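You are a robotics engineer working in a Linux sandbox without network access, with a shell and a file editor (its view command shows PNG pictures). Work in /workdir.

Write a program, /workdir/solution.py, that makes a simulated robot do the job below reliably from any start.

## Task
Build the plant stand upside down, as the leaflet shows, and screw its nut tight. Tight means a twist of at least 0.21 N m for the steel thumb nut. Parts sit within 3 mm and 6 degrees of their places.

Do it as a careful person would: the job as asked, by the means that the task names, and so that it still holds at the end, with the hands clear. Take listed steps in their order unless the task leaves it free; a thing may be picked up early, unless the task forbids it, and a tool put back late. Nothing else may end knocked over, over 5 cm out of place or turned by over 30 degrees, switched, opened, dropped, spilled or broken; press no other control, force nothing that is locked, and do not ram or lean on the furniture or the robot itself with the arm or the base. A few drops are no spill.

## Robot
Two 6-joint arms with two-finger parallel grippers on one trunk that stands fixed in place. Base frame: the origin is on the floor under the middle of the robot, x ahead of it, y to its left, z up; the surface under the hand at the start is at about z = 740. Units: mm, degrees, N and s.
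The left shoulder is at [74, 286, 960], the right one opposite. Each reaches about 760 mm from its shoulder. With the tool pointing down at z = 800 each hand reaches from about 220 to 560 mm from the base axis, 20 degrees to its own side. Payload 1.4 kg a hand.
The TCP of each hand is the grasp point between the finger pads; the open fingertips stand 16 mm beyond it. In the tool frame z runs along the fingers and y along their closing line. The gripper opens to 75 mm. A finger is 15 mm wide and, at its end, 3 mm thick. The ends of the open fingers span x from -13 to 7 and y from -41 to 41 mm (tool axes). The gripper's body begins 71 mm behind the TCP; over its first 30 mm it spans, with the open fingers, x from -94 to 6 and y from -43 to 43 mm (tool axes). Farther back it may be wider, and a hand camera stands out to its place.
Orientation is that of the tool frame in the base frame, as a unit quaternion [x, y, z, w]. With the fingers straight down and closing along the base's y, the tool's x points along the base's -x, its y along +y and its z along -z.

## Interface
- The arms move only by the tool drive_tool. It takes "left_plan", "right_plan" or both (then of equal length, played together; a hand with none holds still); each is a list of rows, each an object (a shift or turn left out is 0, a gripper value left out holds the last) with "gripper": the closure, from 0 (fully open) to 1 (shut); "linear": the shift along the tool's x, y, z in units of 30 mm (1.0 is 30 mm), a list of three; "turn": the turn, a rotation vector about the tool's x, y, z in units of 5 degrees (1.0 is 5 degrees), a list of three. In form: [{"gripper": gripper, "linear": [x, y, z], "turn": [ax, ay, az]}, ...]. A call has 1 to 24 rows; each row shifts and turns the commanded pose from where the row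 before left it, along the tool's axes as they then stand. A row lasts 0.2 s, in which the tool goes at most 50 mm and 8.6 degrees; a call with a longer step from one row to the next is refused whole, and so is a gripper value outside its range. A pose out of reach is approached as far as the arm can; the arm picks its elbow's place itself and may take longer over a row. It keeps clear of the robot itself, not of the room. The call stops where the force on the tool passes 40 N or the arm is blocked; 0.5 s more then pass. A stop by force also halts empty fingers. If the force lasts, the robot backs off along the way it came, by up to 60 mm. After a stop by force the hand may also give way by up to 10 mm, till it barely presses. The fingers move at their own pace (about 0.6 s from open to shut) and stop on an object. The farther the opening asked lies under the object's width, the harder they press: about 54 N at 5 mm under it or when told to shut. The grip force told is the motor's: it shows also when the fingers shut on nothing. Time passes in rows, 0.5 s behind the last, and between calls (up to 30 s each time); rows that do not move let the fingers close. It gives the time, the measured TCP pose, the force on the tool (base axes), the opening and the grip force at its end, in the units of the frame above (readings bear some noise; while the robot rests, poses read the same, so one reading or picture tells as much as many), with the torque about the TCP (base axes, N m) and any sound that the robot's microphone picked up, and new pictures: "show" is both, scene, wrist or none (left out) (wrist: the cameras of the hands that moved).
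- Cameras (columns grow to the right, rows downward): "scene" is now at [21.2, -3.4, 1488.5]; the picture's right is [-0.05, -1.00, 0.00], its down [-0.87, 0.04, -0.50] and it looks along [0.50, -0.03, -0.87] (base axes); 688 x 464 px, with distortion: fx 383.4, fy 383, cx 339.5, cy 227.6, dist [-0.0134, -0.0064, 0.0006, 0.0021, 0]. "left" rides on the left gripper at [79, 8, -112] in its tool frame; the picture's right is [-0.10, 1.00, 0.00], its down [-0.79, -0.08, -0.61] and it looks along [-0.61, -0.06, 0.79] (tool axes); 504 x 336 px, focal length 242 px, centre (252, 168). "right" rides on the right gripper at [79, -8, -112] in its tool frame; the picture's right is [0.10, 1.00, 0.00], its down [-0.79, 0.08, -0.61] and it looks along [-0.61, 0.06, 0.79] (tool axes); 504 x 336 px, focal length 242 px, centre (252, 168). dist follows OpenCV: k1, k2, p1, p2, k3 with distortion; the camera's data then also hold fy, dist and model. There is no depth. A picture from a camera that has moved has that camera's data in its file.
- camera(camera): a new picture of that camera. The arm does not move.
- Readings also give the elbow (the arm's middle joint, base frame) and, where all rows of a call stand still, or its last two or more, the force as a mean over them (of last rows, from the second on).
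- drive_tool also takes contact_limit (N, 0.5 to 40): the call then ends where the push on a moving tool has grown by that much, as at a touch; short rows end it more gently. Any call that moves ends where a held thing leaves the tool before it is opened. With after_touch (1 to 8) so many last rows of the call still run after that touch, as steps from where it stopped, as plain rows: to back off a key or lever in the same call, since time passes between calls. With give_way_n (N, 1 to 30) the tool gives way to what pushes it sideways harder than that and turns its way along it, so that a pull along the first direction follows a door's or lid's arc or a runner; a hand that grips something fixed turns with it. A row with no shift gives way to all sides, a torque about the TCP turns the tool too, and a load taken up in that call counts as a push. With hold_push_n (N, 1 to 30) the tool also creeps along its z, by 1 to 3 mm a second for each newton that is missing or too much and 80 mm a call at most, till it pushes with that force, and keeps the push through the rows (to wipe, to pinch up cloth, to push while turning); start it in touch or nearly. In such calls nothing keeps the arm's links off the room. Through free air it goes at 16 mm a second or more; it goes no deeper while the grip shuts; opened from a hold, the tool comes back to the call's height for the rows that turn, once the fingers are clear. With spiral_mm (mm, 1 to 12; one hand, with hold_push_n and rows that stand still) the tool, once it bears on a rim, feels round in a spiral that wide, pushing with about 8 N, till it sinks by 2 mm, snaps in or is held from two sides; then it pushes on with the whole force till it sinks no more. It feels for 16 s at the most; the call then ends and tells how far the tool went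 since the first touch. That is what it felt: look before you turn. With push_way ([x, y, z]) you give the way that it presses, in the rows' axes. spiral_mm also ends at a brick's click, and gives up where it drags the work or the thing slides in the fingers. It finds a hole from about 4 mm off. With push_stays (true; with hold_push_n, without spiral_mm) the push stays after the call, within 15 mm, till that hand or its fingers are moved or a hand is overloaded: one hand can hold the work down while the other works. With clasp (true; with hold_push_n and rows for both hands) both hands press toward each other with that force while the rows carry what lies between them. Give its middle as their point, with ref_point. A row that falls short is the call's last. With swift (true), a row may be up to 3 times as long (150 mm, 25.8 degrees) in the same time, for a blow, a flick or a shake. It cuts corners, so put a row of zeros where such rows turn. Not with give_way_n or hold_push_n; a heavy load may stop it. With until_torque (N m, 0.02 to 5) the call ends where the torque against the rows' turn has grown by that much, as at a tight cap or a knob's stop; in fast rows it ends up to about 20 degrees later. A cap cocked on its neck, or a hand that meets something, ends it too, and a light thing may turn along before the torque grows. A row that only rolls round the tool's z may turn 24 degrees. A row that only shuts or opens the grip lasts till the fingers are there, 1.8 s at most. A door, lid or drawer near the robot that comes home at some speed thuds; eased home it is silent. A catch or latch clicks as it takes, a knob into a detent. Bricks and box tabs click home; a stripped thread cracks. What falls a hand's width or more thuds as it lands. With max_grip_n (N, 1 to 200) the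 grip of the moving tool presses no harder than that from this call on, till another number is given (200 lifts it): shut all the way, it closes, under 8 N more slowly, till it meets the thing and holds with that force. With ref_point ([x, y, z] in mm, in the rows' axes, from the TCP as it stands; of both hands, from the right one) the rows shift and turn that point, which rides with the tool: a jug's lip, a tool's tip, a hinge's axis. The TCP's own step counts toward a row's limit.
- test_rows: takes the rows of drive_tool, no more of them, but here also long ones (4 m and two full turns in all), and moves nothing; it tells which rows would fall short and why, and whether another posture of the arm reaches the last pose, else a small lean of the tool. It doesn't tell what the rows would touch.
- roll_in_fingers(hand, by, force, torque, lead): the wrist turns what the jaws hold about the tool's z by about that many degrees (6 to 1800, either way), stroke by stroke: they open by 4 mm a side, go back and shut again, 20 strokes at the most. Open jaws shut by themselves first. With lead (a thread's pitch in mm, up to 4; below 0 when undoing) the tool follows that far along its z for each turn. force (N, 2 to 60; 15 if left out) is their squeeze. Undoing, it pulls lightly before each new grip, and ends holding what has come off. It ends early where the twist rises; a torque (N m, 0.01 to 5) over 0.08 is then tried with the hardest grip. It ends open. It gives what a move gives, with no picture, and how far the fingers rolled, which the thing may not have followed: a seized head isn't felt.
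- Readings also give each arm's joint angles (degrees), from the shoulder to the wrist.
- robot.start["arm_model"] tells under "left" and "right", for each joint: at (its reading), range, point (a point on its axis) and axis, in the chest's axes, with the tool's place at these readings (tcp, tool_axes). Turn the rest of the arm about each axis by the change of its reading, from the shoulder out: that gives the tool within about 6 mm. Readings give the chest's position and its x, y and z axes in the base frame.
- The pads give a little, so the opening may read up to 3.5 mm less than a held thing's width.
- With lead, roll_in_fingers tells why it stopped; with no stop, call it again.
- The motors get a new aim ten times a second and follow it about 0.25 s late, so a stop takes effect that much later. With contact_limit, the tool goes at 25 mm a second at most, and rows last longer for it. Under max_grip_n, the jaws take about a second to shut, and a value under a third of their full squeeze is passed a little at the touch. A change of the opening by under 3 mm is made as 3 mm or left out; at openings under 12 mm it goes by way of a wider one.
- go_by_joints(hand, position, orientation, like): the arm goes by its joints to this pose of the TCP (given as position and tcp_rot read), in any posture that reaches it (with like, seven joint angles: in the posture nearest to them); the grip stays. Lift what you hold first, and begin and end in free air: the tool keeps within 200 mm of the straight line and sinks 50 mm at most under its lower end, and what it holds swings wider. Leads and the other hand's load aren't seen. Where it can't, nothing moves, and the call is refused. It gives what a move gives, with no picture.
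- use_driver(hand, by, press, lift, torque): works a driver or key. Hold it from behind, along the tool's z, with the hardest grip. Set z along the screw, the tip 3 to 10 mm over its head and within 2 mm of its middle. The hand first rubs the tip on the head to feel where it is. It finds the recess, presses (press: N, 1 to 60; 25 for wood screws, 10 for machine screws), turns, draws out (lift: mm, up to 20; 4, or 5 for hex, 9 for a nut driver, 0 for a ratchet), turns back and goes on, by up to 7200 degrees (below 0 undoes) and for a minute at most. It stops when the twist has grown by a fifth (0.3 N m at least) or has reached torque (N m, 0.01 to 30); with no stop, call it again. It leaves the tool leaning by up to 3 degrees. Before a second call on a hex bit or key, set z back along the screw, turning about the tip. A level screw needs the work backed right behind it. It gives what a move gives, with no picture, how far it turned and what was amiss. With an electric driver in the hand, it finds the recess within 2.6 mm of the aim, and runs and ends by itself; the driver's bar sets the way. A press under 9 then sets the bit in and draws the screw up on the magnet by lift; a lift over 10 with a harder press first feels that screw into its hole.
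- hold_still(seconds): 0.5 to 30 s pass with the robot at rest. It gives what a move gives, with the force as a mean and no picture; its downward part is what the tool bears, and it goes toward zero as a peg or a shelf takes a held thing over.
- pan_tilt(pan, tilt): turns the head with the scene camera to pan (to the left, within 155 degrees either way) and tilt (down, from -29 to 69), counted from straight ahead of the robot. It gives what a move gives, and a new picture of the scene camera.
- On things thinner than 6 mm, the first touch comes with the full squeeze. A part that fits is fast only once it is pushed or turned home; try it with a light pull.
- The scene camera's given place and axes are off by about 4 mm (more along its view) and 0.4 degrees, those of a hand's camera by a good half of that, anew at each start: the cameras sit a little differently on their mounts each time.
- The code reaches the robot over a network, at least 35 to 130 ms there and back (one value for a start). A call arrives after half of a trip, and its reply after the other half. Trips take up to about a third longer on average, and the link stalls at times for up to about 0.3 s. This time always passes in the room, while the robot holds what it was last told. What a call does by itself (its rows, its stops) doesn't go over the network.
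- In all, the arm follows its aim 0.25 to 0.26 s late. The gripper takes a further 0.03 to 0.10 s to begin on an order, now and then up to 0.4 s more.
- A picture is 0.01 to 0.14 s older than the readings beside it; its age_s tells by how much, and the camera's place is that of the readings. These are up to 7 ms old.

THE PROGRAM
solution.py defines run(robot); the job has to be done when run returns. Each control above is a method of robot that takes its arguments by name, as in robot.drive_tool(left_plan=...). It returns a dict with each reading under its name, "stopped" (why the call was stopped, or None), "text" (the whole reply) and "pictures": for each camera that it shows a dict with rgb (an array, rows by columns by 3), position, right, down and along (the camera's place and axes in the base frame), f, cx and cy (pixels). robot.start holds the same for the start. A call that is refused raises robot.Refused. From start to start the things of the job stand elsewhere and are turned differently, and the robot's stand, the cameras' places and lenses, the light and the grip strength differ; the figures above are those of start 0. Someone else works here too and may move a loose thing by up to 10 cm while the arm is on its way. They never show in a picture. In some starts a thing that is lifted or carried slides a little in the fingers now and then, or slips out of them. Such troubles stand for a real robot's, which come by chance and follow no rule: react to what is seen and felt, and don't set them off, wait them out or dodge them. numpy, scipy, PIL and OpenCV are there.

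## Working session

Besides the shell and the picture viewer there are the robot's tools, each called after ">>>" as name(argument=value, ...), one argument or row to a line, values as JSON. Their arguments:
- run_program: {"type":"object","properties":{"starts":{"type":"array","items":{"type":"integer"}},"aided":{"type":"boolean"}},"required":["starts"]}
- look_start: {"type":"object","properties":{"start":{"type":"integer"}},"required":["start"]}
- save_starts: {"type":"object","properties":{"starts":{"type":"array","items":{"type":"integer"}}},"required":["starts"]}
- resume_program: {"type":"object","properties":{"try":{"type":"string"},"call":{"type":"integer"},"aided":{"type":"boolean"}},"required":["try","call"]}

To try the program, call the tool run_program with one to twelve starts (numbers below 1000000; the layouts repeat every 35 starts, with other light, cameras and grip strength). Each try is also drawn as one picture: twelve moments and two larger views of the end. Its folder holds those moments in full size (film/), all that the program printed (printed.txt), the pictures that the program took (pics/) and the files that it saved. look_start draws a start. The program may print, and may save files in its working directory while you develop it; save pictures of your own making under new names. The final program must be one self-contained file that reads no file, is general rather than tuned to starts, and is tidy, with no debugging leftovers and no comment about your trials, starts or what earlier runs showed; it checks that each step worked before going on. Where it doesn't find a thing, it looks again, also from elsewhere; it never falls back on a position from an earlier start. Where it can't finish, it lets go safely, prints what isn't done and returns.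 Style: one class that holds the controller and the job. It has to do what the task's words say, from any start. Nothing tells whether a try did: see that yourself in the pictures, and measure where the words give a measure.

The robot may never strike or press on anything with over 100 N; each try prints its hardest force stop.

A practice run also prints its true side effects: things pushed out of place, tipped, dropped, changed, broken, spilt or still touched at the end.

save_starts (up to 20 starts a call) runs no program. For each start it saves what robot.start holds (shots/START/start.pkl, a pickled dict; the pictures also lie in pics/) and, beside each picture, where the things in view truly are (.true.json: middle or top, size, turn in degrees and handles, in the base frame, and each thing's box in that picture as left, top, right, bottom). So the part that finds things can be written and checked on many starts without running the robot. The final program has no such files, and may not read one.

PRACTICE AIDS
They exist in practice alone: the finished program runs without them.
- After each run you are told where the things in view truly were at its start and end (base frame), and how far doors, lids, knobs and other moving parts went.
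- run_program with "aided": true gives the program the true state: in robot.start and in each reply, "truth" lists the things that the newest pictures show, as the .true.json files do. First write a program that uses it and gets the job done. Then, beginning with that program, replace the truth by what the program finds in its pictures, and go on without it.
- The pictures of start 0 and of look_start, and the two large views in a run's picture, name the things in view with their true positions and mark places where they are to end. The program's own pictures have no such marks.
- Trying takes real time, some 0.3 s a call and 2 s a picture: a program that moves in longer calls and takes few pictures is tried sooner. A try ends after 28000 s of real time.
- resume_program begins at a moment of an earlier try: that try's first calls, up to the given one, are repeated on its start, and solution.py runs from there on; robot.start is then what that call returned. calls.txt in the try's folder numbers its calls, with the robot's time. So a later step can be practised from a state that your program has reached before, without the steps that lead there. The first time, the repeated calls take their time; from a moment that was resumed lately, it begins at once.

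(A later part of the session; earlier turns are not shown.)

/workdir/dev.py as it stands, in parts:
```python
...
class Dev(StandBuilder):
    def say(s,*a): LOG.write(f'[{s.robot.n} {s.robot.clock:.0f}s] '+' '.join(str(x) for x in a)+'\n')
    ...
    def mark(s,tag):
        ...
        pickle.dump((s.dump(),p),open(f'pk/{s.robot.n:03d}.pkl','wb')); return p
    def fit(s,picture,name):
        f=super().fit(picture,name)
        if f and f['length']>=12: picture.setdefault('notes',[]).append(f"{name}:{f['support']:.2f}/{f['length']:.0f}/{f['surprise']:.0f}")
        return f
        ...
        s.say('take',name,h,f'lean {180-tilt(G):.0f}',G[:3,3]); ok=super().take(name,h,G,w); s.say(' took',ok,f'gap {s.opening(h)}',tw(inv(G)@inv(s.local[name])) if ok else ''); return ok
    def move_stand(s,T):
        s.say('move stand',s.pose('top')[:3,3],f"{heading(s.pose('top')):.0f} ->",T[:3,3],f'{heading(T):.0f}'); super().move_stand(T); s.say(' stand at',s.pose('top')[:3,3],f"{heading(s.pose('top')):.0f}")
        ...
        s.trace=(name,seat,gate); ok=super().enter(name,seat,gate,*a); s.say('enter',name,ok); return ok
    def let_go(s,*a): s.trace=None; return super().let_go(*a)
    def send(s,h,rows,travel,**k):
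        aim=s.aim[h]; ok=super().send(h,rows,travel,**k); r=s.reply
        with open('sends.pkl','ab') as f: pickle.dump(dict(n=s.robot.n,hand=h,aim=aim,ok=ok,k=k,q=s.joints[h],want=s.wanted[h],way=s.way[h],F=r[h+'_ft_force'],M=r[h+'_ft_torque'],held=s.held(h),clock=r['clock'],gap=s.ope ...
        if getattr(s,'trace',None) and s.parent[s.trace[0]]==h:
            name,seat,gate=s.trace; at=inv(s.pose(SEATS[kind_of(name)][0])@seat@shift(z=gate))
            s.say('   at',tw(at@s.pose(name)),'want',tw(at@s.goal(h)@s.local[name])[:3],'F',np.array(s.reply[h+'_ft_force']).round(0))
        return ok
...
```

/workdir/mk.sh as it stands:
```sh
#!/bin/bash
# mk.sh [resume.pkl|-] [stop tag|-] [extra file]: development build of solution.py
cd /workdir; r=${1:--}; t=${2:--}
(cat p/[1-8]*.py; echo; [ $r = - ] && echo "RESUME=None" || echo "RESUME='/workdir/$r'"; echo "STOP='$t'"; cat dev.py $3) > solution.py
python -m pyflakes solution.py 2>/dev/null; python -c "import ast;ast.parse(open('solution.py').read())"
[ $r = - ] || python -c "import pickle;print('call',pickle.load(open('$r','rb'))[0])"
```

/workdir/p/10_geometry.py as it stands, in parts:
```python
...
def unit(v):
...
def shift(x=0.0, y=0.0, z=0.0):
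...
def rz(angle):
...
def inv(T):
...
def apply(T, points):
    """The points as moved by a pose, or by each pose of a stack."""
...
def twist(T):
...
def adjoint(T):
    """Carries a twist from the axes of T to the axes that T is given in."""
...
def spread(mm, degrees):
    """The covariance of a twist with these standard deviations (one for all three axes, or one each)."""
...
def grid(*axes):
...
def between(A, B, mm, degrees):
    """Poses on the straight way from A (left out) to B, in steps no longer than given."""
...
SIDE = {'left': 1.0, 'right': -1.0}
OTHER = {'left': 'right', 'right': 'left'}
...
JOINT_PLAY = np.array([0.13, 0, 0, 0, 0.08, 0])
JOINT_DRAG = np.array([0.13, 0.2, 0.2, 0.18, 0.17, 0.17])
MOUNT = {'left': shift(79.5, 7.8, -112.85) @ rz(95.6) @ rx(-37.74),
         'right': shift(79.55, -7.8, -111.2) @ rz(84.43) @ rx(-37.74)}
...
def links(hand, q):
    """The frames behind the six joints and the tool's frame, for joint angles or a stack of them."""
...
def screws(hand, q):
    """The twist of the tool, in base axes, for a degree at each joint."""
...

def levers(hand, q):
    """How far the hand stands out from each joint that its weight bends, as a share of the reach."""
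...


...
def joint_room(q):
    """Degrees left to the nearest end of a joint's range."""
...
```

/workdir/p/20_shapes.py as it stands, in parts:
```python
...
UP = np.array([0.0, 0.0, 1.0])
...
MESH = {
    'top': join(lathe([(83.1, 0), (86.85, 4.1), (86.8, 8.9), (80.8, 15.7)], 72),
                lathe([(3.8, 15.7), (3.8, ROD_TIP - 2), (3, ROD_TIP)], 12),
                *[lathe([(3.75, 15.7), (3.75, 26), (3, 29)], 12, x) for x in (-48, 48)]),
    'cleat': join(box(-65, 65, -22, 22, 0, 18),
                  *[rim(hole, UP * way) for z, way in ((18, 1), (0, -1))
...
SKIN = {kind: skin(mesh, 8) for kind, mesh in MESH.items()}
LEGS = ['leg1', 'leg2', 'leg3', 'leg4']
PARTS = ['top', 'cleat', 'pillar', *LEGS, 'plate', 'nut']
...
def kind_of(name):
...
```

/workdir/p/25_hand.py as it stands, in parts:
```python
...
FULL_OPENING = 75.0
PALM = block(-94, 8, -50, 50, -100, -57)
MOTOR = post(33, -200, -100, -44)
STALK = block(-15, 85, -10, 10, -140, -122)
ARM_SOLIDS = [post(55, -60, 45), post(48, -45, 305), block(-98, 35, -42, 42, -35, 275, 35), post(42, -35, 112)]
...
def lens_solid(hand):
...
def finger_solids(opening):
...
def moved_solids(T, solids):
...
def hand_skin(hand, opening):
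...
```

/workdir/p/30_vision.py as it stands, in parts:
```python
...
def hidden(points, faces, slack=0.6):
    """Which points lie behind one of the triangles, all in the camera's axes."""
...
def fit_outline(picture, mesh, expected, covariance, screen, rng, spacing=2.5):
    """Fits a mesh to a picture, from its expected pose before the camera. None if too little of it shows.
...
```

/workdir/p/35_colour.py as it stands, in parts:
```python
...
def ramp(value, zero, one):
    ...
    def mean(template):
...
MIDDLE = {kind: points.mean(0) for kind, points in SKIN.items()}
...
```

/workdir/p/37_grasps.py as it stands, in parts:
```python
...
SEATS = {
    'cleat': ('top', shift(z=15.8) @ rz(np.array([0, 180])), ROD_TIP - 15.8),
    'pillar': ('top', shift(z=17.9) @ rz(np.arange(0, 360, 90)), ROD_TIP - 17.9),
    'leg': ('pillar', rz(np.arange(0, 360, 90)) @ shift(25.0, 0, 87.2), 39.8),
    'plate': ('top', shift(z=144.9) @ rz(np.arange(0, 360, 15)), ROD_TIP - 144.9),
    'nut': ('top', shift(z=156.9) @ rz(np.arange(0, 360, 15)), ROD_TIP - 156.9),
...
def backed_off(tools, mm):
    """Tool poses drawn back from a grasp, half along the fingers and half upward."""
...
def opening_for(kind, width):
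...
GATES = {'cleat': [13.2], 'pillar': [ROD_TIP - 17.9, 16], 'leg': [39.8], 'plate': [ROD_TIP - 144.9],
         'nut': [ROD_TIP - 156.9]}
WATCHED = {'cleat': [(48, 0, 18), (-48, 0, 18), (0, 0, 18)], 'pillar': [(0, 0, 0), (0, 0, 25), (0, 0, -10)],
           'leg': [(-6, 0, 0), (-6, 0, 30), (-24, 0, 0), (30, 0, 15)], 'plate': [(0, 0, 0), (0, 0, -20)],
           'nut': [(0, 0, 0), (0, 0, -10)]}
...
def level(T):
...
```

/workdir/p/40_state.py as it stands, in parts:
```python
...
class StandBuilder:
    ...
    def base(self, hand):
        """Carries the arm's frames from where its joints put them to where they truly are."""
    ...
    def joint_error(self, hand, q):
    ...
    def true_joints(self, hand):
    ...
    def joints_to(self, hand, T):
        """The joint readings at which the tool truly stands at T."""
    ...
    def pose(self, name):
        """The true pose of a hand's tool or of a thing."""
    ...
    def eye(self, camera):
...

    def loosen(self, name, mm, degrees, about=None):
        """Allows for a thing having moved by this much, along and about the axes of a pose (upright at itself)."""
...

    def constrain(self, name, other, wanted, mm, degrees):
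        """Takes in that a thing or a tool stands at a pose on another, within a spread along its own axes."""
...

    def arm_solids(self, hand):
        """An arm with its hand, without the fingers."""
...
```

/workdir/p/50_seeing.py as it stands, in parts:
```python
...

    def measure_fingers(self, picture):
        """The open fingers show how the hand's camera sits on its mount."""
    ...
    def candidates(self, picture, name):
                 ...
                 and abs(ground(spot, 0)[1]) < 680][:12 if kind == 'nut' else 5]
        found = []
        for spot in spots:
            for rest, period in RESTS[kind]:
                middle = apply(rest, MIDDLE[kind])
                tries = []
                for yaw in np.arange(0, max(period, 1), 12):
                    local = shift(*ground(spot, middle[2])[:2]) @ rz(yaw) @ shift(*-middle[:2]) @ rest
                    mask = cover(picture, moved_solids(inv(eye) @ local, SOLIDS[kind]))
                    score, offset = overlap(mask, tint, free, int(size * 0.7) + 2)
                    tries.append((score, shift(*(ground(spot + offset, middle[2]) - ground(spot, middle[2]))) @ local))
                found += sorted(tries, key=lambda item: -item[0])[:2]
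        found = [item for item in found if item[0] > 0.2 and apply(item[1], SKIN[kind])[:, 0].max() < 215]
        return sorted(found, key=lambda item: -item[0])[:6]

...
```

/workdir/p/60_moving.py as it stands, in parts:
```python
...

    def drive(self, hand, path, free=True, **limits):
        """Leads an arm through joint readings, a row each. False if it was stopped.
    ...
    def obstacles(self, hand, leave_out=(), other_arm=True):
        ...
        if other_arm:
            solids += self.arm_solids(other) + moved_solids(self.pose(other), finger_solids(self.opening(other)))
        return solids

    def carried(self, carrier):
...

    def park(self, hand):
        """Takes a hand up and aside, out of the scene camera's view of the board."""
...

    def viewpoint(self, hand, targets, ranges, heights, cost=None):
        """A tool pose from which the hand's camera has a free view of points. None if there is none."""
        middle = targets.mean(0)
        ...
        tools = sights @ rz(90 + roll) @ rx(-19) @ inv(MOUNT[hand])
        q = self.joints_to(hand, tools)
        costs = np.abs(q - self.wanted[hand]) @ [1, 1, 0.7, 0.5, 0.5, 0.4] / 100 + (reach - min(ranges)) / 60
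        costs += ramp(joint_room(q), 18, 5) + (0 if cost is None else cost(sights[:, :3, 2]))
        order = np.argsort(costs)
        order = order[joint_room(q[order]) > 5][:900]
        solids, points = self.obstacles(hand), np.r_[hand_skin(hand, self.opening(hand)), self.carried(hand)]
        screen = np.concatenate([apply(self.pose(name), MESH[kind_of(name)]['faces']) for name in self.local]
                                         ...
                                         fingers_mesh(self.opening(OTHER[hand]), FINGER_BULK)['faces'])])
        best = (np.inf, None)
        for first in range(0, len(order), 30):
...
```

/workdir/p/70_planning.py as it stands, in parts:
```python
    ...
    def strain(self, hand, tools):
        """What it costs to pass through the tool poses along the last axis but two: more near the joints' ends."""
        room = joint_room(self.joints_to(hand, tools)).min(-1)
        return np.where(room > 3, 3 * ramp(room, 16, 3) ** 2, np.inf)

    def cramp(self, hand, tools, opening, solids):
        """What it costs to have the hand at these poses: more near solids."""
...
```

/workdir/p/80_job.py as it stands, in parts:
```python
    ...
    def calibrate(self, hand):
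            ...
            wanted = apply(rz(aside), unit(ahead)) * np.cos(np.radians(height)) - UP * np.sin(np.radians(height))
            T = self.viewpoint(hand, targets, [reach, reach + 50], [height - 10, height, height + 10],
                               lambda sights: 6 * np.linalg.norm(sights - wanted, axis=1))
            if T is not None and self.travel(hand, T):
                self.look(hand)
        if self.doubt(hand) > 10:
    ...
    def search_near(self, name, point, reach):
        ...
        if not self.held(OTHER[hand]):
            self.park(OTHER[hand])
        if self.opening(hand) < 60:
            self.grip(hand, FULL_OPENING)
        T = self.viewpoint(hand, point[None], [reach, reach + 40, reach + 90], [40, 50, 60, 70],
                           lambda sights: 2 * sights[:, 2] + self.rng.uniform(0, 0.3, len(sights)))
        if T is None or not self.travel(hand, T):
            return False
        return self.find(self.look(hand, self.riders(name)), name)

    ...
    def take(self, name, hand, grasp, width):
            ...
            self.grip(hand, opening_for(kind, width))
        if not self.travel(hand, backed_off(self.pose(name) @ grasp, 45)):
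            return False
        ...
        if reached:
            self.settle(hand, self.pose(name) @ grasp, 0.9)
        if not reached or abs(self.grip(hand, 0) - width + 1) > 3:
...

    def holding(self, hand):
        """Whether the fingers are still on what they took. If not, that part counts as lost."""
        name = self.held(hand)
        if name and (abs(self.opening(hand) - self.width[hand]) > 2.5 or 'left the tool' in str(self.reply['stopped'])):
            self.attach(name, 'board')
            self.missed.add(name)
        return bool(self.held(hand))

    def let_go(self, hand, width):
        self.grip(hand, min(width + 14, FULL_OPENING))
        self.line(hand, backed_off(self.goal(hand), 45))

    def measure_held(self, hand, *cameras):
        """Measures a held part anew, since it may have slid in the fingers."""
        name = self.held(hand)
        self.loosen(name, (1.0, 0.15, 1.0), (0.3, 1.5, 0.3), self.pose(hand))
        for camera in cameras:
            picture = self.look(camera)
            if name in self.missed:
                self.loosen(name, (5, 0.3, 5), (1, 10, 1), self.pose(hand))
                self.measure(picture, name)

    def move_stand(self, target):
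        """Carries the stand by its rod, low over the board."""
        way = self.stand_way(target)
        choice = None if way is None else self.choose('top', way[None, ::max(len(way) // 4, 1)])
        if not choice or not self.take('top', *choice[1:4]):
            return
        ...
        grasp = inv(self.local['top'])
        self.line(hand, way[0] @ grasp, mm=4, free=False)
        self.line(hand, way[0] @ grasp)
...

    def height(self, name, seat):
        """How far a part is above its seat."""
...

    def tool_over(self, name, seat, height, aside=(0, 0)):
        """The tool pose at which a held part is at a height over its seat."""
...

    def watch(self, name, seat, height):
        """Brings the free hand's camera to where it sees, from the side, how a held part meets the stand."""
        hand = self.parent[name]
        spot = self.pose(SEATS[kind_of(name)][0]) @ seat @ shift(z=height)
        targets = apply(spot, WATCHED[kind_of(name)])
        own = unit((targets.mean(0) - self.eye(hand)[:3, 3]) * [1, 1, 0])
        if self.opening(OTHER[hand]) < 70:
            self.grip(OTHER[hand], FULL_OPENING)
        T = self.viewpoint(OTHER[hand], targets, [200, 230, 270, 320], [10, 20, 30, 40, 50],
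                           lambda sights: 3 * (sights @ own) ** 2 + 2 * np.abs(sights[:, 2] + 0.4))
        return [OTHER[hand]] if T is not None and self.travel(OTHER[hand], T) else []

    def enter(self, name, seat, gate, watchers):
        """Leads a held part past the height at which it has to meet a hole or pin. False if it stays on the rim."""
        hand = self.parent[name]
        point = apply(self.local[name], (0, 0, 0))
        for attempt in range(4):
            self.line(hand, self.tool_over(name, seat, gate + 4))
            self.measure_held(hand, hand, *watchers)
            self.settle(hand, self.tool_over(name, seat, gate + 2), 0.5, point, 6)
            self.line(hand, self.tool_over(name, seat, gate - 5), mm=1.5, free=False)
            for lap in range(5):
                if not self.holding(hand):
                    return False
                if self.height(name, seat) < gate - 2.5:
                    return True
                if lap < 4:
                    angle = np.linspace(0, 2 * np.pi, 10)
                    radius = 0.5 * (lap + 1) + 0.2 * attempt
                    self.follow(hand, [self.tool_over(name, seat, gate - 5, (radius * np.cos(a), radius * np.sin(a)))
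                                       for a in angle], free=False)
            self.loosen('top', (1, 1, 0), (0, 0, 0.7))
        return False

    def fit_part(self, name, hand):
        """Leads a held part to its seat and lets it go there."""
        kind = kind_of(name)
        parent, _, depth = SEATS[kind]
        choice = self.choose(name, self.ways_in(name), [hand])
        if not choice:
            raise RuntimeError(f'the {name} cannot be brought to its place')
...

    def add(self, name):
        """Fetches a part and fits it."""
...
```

```bash
cd /workdir; export OMP_NUM_THREADS=1 OPENBLAS_NUM_THREADS=1
python - <<'EOF'
def sub(f,a,b,cnt=1):
    s=open(f).read(); assert a in s,(f,a); open(f,'w').write(s.replace(a,b))
def cut(f,a,b,new):
    s=open(f).read(); i=s.index(a); j=s.index(b,i) if b else len(s); open(f,'w').write(s[:i]+new+s[j:])
import inspect
open('ed.py','w').write('''def sub(f,a,b):
    f='/workdir/p/'+f+'.py' if '.' not in f else f
    s=open(f).read(); assert s.count(a)==1,(f,s.count(a),a); open(f,'w').write(s.replace(a,b))
def cut(f,a,b,new):
    f='/workdir/p/'+f+'.py' if '.' not in f else f
    s=open(f).read(); assert s.count(a)==1,(f,s.count(a),a); i=s.index(a); j=s.index(b,i+1) if b else len(s); open(f,'w').write(s[:i]+new+s[j:])
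''')
EOF
python - <<'EOF'
from ed import *
sub('10_geometry',"MOUNT = {","JOINT_STIFFNESS = np.array([80, 80, 80, 10, 10, 10])  # N m per radian\nMOUNT = {")
sub('10_geometry',"def levers(",'''def bend(hand, q, point, force, torque=(0, 0, 0)):
    """The degrees by which the joints' aims must lead for the tool to exert a force at a point and a torque (N m)."""
    moment = np.cross(apply(links(hand, q)[6], point), force) + 1000 * np.asarray(torque)
    return np.degrees(np.degrees(np.r_[force, moment] @ screws(hand, q)) / 1000 / JOINT_STIFFNESS)


def levers(''')
sub('20_shapes',"LEGS = [","WEIGHT = {'top': 2.8, 'cleat': 0.6, 'pillar': 0.8, 'leg': 0.3, 'plate': 0.9, 'nut': 0.85}\nLEGS = [")
cut('40_state','    def arm_solids(',None,'''    def arm_solids(self, hand, q=None):
        """An arm with its hand, without the fingers: as it stands, or at other joint readings."""
        true = self.true_joints(hand) if q is None else q + self.joint_error(hand, q)
        frames = self.base(hand) @ np.array(links(hand, true))
        solids = [moved_solids(frames[i], [solid])[0] for i, solid in enumerate(ARM_SOLIDS)]
        return solids + moved_solids(frames[6], [PALM, MOTOR, STALK, lens_solid(hand)])

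    def load(self, hand):
        """The weight of what a hand carries, and where its middle is in the tool's axes."""
        names = self.riders(hand)[1:]
        if not names:
            return 0.0, np.zeros(3)
        weights = [WEIGHT[kind_of(name)] for name in names]
        middles = [apply(inv(self.pose(hand)) @ self.pose(name), MIDDLE[kind_of(name)]) for name in names]
        return sum(weights), np.average(middles, 0, weights)

''')
cut('40_state','    def loosen(','    def constrain(','''    def leeway(self, name, mm, degrees, about=None):
        """The covariance of a thing moving by this much, along and about the axes of a pose (upright at itself)."""
        T = self.pose(name)
        carry = adjoint(inv(T) @ (shift(*T[:3, 3]) if about is None else about))
        return carry @ spread(mm, degrees) @ carry.T

    def loosen(self, name, mm, degrees, about=None):
        self.covariance[self.slot[name], self.slot[name]] += self.leeway(name, mm, degrees, about)

''')
cut('50_seeing','    def fit(','    def measure_fingers(','''    def fit(self, picture, name, leeway=0):
        """Fits a thing's outline near where it is expected."""
        slopes = self.relative_slopes(name, self.eye_slopes(picture['camera']))
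        return fit_outline(picture, MESH[kind_of(name)], inv(self.eye(picture['camera'])) @ self.pose(name),
                           slopes @ self.covariance @ slopes.T + leeway, self.screen(picture, [name]), self.rng,
                           6 if name == 'board' else 2.5)

    def mishap(self, name):
        """How far a part may have slid or been pushed without notice."""
        parent = self.parent[name]
        if parent in SIDE:
            return self.leeway(name, (4, 0.3, 4), (1, 8, 1), self.pose(parent))
        if parent == 'board':
            return self.leeway(name, (5, 5, 0.2), (0.3, 0.3, 5))
        return self.leeway(name, (1.5, 1.5, 4), (1.5, 1.5, 2))

    def measure(self, picture, name):
        """Takes in what a picture shows of a thing, or notes that it is not where it should show."""
        fit = self.fit(picture, name)
        if fit is None or fit['length'] < 12:
            return
        if name in PARTS and fit['length'] > 40 and (fit['support'] < 0.55 or fit['surprise'] > 25):
            wider = self.fit(picture, name, self.mishap(name))
            if wider and wider['support'] > max(0.52, fit['support'] + (0.1 if fit['surprise'] < 25 else -0.02)):
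                self.covariance[self.slot[name], self.slot[name]] += self.mishap(name)
                fit = wider
        if fit['support'] > 0.42 and fit['surprise'] < 40:
            self.fuse(self.relative_slopes(name, self.eye_slopes(picture['camera'])), fit['information'], fit['vector'])
            self.seen.add(name)
            self.missed.discard(name)
        elif fit['length'] > 30:
            self.missed.add(name)

''')
cut('60_moving','    def drive(','    def send(','''    def drive(self, hand, path, free=True, push=0.0, twisting=0.0, **limits):
        """Leads an arm through joint readings, a row each. False if it was stopped.

        The aims lead by what the joints' friction and the load need, and by what it takes to push a held
        part down (N) and to twist it (N m). In free air, what the arm falls short by is added to later aims.
        """
        weight, middle = self.load(hand)
        point = self.local[self.held(hand)][:3, 3] if self.held(hand) else np.zeros(3)
        steps = list(zip(path, np.broadcast_to(push, len(path)), np.broadcast_to(twisting, len(path))))
        for first in range(0, len(steps), 24):
            rows, travel = [], np.zeros(6)
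            for q, force, torque in steps[first:first + 24]:
                travel += np.abs(q - self.wanted[hand])
                self.way[hand] = np.clip(self.way[hand] + (q - self.wanted[hand]) / 0.15, -1, 1)
                lead = self.trim[hand] + self.way[hand] * (JOINT_DRAG + JOINT_PLAY)
                lead += bend(hand, q, middle, weight * UP) + bend(hand, q, point, -force * UP, torque * UP)
                for part in between(self.aim[hand], links(hand, q + lead)[6], 48, 8.4):
                    step = twist(inv(self.aim[hand]) @ part)
                    rows.append({'linear': list(step[:3] / 30), 'turn': list(np.degrees(step[3:]) / 5),
                                 'gripper': self.closure[hand]})
                    self.aim[hand] = part
                self.wanted[hand] = q
            if not self.send(hand, rows, travel, **limits):
                return False
        if free:
            short = self.wanted[hand] + self.way[hand] * JOINT_PLAY - self.joints[hand]
            self.trim[hand] = np.clip(self.trim[hand] + 0.35 * short, -1.5, 1.5)
        return True

''')
sub('60_moving',"""            solids += self.arm_solids(other) + moved_solids(self.pose(other), finger_solids(self.opening(other)))
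        return solids
""","""            solids += self.arm_room(other)
        return solids

    def arm_room(self, hand, tools=()):
        \"\"\"The room that an arm takes up where it stands, and at tool poses that it is going to.\"\"\"
        solids = self.arm_solids(hand) + moved_solids(self.pose(hand), finger_solids(self.opening(hand)))
        for T in tools:
            solids += self.arm_solids(hand, self.joints_to(hand, T)) + moved_solids(T, finger_solids(self.opening(hand)))
        return [(pose, half + 10, rounding + 10) for pose, half, rounding in solids]

    def make_room(self, hand, tools):
        \"\"\"Parks the other hand if it is near tool poses that this one is going to.\"\"\"
        points = np.r_[hand_skin(hand, FULL_OPENING), self.carried(hand)]
        if self.clearance(hand, self.joints_to(hand, np.array(tools)), points, self.arm_room(OTHER[hand])).min() < 14:
            self.park(OTHER[hand])
""")
sub('60_moving',"""    def park(self""","""    def reach(self, hand, T):
        \"\"\"Travels to a pose, if need be after parking the other hand.\"\"\"
        return self.travel(hand, T) or (self.holding(hand) is not False and self.park(OTHER[hand]) and self.travel(hand, T))

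    def park(self""")
sub('60_moving','''    def viewpoint(self, hand, targets, ranges, heights, cost=None):
        """A tool pose from which the hand's camera has a free view of points. None if there is none."""''','''    def go_and_see(self, hand, targets, ranges, heights, cost, keep_off=()):
        """Takes a hand's camera to where it has a free view of points. False if it finds no such place."""
        return any(self.travel(hand, T) for T in self.viewpoints(hand, targets, ranges, heights, cost, keep_off)[:3])

    def viewpoints(self, hand, targets, ranges, heights, cost, keep_off):
        """Tool poses for a view of points, at given ranges and heights in degrees: the cheapest first."""''')
sub('60_moving',"(0 if cost is None else cost(sights[:, :3, 2]))","cost(sights[:, :3, 2]) + np.abs(roll) / 300")
sub('60_moving',"solids, points = self.obstacles(hand), np.r_[hand_skin(hand, self.opening(hand)), self.carried(hand)]","solids, points = self.obstacles(hand) + list(keep_off), hand_skin(hand, self.opening(hand))")
cut('60_moving',"        best = (np.inf, None)",None,'''        found = []
        for first in range(0, len(order), 30):
            some = order[first:first + 30]
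            if len(found) > 2 and costs[some[0]] > found[2][0]:
                break
            for i in some[self.clearance(hand, q[some], points, solids) > min(18 + 1.5 * self.doubt(hand), 39)]:
                view = inv(tools[i] @ MOUNT[hand])
                faces = apply(view, screen)
                covered = hidden(apply(view, targets), faces[faces[..., 2].min(1) > 5], 30).mean()
                found = sorted(found + [(costs[i] + 4 * covered, i)])
        return [tools[i] for _, i in found]

''')
cut('70_planning',"        room = joint_room(self.joints_to(hand, tools)).min(-1)","    def cramp",'''        q = self.joints_to(hand, tools)
        room, elbow = joint_room(q).min(-1), q[..., 2].min(-1)
        return np.where(room > 3, 2.5 * ramp(room, 16, 3) ** 2 + 2 * ramp(elbow, 75, 30) ** 2, np.inf)

''')
sub('80_job',"""            T = self.viewpoint(hand, targets, [reach, reach + 50], [height - 10, height, height + 10],
                               lambda sights: 6 * np.linalg.norm(sights - wanted, axis=1))
            if T is not None and self.travel(hand, T):
""","""            if self.go_and_see(hand, targets, [reach, reach + 50], [height - 10, height, height + 10],
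                               lambda sights: 6 * np.linalg.norm(sights - wanted, axis=1)):
""")
sub('80_job',"""        T = self.viewpoint(hand, point[None], [reach, reach + 40, reach + 90], [40, 50, 60, 70],
                           lambda sights: 2 * sights[:, 2] + self.rng.uniform(0, 0.3, len(sights)))
        if T is None or not self.travel(hand, T):
            return False
""","""        if not self.go_and_see(hand, point[None], [reach, reach + 40, reach + 90], [40, 50, 60, 70],
                               lambda sights: 2 * sights[:, 2] + self.rng.uniform(0, 0.3, len(sights))):
            return False
""")
sub('80_job',"""        self.park(OTHER[hand])
        self.closure[hand] = 1 - opening_for(kind, width) / FULL_OPENING
""","""        self.make_room(hand, [backed_off(self.pose(name) @ grasp, mm) for mm in (0, 45)])
""")
sub('80_job',"if not self.travel(hand, backed_off(self.pose(name) @ grasp, 45)):","if not self.reach(hand, backed_off(self.pose(name) @ grasp, 45)):")
sub('80_job',"self.settle(hand, self.pose(name) @ grasp, 0.9)","self.settle(hand, self.pose(name) @ grasp, 1.3)")
cut('80_job','    def holding(','    def move_stand(','''    def holding(self, hand):
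        """Whether the fingers are still on what they took; None if they took nothing. A lost part counts as missed."""
        name = self.held(hand)
        if name and (abs(self.opening(hand) - self.width[hand]) > 2.5 or 'left the tool' in str(self.reply['stopped'])):
            self.attach(name, 'board')
            self.missed.add(name)
        return name and bool(self.held(hand))

    def let_go(self, hand, width):
        """Takes the strain out of an arm, opens its fingers and draws them back."""
        self.drive(hand, [self.joints[hand]], free=False)
        self.grip(hand, min(width + 14, FULL_OPENING))
        self.line(hand, backed_off(self.goal(hand), 45))

    def measure_held(self, hand, *cameras):
        """Measures a held part anew, since it may have slid in the fingers."""
        self.loosen(self.held(hand), (0.7, 0.15, 0.7), (0.3, 1.0, 0.3), self.pose(hand))
        for camera in cameras:
            self.look(camera)

    def jolt(self):
        """Allows for the stand and its loose-fitting parts having been nudged."""
        self.loosen('top', (1, 1, 0), (0, 0, 0.8))
        for name in self.fitted:
            self.loosen(name, (0.15, 0.15, 0), (0.1, 0.1, 0.5))

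''')
cut('80_job','    def watch(','    def add(','''    def watch(self, name, seat, height):
        """Brings the free hand's camera to where it sees, from the side, how a held part meets the stand."""
        hand = self.parent[name]
        spot = self.pose(SEATS[kind_of(name)][0]) @ seat @ shift(z=height)
        targets = apply(spot, WATCHED[kind_of(name)])
        own = unit((targets.mean(0) - self.eye(hand)[:3, 3]) * [1, 1, 0])
        seated = self.tool_over(name, seat, 0)
        needed = self.arm_room(hand, [self.tool_over(name, seat, height), seated, backed_off(seated, 45)])
        if self.opening(OTHER[hand]) < 70:
            self.grip(OTHER[hand], FULL_OPENING)
        if self.go_and_see(OTHER[hand], targets, [180, 210, 240, 280, 330], [5, 15, 25, 35, 45],
                           lambda sights: 3 * (sights @ own) ** 2 + 3 * np.abs(sights[:, 2] + 0.35), needed):
            return [OTHER[hand]]
        return []

    def enter(self, name, seat, gate, watchers):
        """Leads a held part past the height at which it meets its hole or pins. False if it stays on the rim.

        Each dab that ends on the rim rules out the spots around it; the next goes where the hole is likeliest.
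        """
        hand = self.parent[name]
        spots = np.stack(grid(*[np.arange(-4, 4.1, 0.4)] * 2), -1)
        apart = np.linalg.norm(spots[:, None] - spots, axis=2)
        outward = (0.5 * (name in LEGS), 0)
        odds = np.exp(-np.linalg.norm(spots - outward, axis=1) / 0.6)
        for dab in range(24):
            if dab % 3 == 0:
                self.line(hand, self.tool_over(name, seat, gate + 5, outward), mm=6)
                self.measure_held(hand, hand, *watchers)
            if not self.holding(hand):
                return False
            aside = spots[np.argmax(np.exp(-apart ** 2 / 2) @ odds)]
            heights = gate + np.array([5, 4, 2, 0, -2, -4, -4.5, -5])
            self.follow(hand, [self.tool_over(name, seat, z, aside) for z in heights], free=False,
                        push=[0, 0, 0, 0, 0, 0.5, 1, 1.5])
            if self.height(name, seat) > gate - 3:
                rim = self.offset(name, seat)
                angles = np.linspace(0, 2 * np.pi, 7)
                self.follow(hand, [self.tool_over(name, seat, rim[2] - 3, rim[:2] + 1.5 * np.array([np.cos(a), np.sin(a)]))
                                   for a in angles[:-1]] + [self.tool_over(name, seat, rim[2] - 3, rim[:2])],
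                            free=False, push=2.5)
            if self.height(name, seat) < gate - 3:
                return bool(self.holding(hand))
            odds *= 1 - 0.9 * np.exp(-(np.linalg.norm(spots - rim[:2], axis=1) / 1.3) ** 4)
            self.jolt()
        return False

    def lower(self, name, seat):
        """Slides a held part down its rod, pins or slot, with as much push as it resists with, till it stops."""
        hand = self.parent[name]
        push, step, stalls = 0.5, 8.0, 0
        for _ in range(30):
            before = self.height(name, seat)
            wanted = max(before - step, min(before, 0) - 1)
            heights = np.linspace(before, wanted, int(step / 5) + 3)[1:]
            rocking = rz(1.5 * stalls * np.sin(np.linspace(0, 2 * np.pi, len(heights))))
            self.follow(hand, [self.tool_over(name, seat @ rock, z) for rock, z in zip(rocking, heights)], free=False, push=push)
            now = self.height(name, seat)
            stalls = stalls + 1 if before - now < 0.7 else 0
            if not self.holding(hand) or stalls > (0 if now < 1.2 else 4):
                return
            push = np.clip(push + 0.3 * (now - wanted) + bool(stalls), 2 if now < 4 else 0.5, 6)
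            step = np.clip(1.5 * (before - now) + 3, 3 + 4 * bool(stalls), 24)

    def fit_part(self, name, hand):
        """Leads a held part to its seat and lets it go there."""
        kind = kind_of(name)
        parent, _, depth = SEATS[kind]
        choice = self.choose(name, self.ways_in(name), [hand])
        if not choice:
            raise RuntimeError(f'the {name} cannot be brought to its place')
        seat = self.free_seats(name)[choice[4]]
        self.make_room(hand, [self.tool_over(name, seat, z) for z in (depth + 16, depth / 2, 0)])
        if not self.reach(hand, self.tool_over(name, seat, depth + 16)):
            return
        self.jolt()
        self.measure_held(hand, hand)
        gate = GATES[kind]
        if gate < depth - 1:
            self.line(hand, self.tool_over(name, seat, depth + 6))
            self.line(hand, self.tool_over(name, seat, gate + 10), mm=8)
        watchers = self.watch(name, seat, gate)
        self.mark(f'{name}_gate')
        if not self.enter(name, seat, gate, watchers):
            raise RuntimeError(f'the {name} does not go in')
        self.lower(name, seat)
        self.attach(name, parent)
        self.fitted.append(name)
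        self.let_go(hand, self.width[hand])
        self.put(name, parent, seat, spread((0.4, 0.4, 2), (0.5, 0.7, 1.5)))
        self.jolt()
        for camera in [hand, *watchers]:
            self.look(camera)
        self.say(name, 'seated at', self.offset(name, seat))

''')
cut('80_job','    def height(','    def tool_over(','''    def offset(self, name, seat):
        """Where a part is, seen from its seat."""
        return (inv(self.pose(SEATS[kind_of(name)][0]) @ seat) @ self.pose(name))[:3, 3]

    def height(self, name, seat):
        return self.offset(name, seat)[2]

''')
cut('37_grasps','GATES =','WATCHED',"GATES = {kind: 13.2 if kind == 'cleat' else depth for kind, (_, _, depth) in SEATS.items()}\n")
cut('80_job','        self.line(hand, way[0] @ grasp, mm=4, free=False)','    # ----','''        weight = self.load(hand)[0]
        self.follow(hand, between(self.goal(hand), way[0] @ grasp, 1.8, 4)[:4], free=False, push=np.linspace(0.7, 0, 4) * weight)
        self.line(hand, way[0] @ grasp)
        if self.holding(hand) and self.follow(hand, np.r_[way, way[-1:]] @ grasp):
            self.line(hand, way[-1] @ grasp)
            down = between(way[-1], shift(z=-1) @ target, 3, 4)
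            self.follow(hand, np.r_[down, [down[-1]] * 3] @ grasp, free=False,
                        push=np.r_[np.zeros(len(down)), 0.3, 0.6, 0.9] * weight)
        if self.holding(hand):
            self.attach('top', 'board')
            self.put('top', 'board', level(self.local['top']), spread((3, 3, 0.3), (0.25, 0.25, 3)))
        self.let_go(hand, 20)
        self.look(hand)

''')
sub('80_job',"self.follow(hand, between(self.goal(hand), way[0] @ grasp, 1.8, 4)[:4], free=False, push=np.linspace(0.7, 0, 4) * weight)","self.follow(hand, [self.goal(hand)] * 3, free=False, push=np.array([0.7, 0.4, 0.1]) * weight)")
sub('dev.py',"    def fit(s,picture,name):\n        f=super().fit(picture,name)\n        if f and f['length']>=12: picture.setdefault('notes',[]).append(f\"{name}:","    def fit(s,picture,name,*a):\n        f=super().fit(picture,name,*a)\n        if f and f['length']>=12: picture.setdefault('notes',[]).append(f\"{'WIDE-' if a else ''}{name}:")
sub('dev.py',"    def let_go(","    def drive(s,h,path,free=True,push=0.,**k):\n        s.info=dict(free=free,push=np.ravel(push)[-1],load=s.load(h),trim=s.trim[h].copy()); return super().drive(h,path,free,push,**k)\n    def let_go(")
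sub('dev.py',"gap=s.opening(h)),f)","gap=s.opening(h),info=s.__dict__.pop('info',None)),f)")
sub('dev.py',"'F',np.array(s.reply[h+'_ft_force']).round(0))","'push',push)")
sub('dev.py',"        aim=s.aim[h]; ok","        push=round(float(getattr(s,'info',{}).get('push',0)),1); aim=s.aim[h]; ok")
EOF
./mk.sh - plate_done
```

```text
(no output)
```

>>> run_program(
  starts=[44],
)

```text
start 44: the program ran to its end; ended at 251 s after 44 calls; force stops 0; side effects: none; picture: runs/018_start44/film.png
truly, at the start (base frame, mm): round stand top middle [530.0, 42.0, 839.0], turned -89.0 degrees; maple cleat middle [370.0, 214.0, 761.0], turned -163.0 degrees; turned pillar middle [693.0, 370.0, 764.0], turned -84.0 degrees; curved walnut leg middle [517.0, -128.0, 810.0], turned 1.0 degrees; curved walnut leg middle [517.0, -184.0, 810.0], turned 1.0 degrees; curved walnut leg middle [518.0, -240.0, 810.0], turned 1.0 degrees; curved walnut leg middle [519.0, -296.0, 810.0], turned 1.0 degrees; brass leg plate middle [618.0, 181.0, 758.0], turned -13.0 degrees; steel thumb nut middle [396.0, 284.0, 760.0], turned -103.0 degrees; plant stand board middle [490.0, 42.0, 746.0], turned -89.0 degrees; leg holder middle [493.0, -212.0, 768.0], turned -89.0 degrees; pillar holder middle [565.0, 333.0, 763.0], turned -89.0 degrees
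truly, at the end (base frame, mm): round stand top middle [530.0, 42.0, 839.0], turned -89.0 degrees; maple cleat middle [370.0, 214.0, 761.0], turned -163.0 degrees; turned pillar middle [693.0, 370.0, 764.0], turned -84.0 degrees; curved walnut leg middle [517.0, -128.0, 810.0], turned 1.0 degrees; curved walnut leg middle [517.0, -184.0, 810.0], turned 1.0 degrees; curved walnut leg middle [518.0, -240.0, 810.0], turned 1.0 degrees; curved walnut leg middle [519.0, -296.0, 810.0], turned 1.0 degrees; brass leg plate middle [618.0, 181.0, 758.0], turned -13.0 degrees; steel thumb nut middle [396.0, 284.0, 760.0], turned -103.0 degrees; plant stand board middle [490.0, 42.0, 746.0], turned -89.0 degrees; pillar holder middle [565.0, 333.0, 763.0], turned -89.0 degrees; leg holder middle [493.0, -212.0, 768.0], turned -89.0 degrees
Traceback (most recent call last):
  File "solution.py", line 1913, in run
    try: MAIN(b)
         ~~~~^^^
  File "solution.py", line 1917, in MAIN
    def MAIN(b): b.build()
                 ~~~~~~~^^
  File "solution.py", line 1842, in build
    self.add(name)
    ~~~~~~~~^^^^^^
  File "solution.py", line 1831, in add
    raise RuntimeError(f'the {name} is not fitted')
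RuntimeError: the cleat is not fitted

fitted [] real 339s cpu 239s
```

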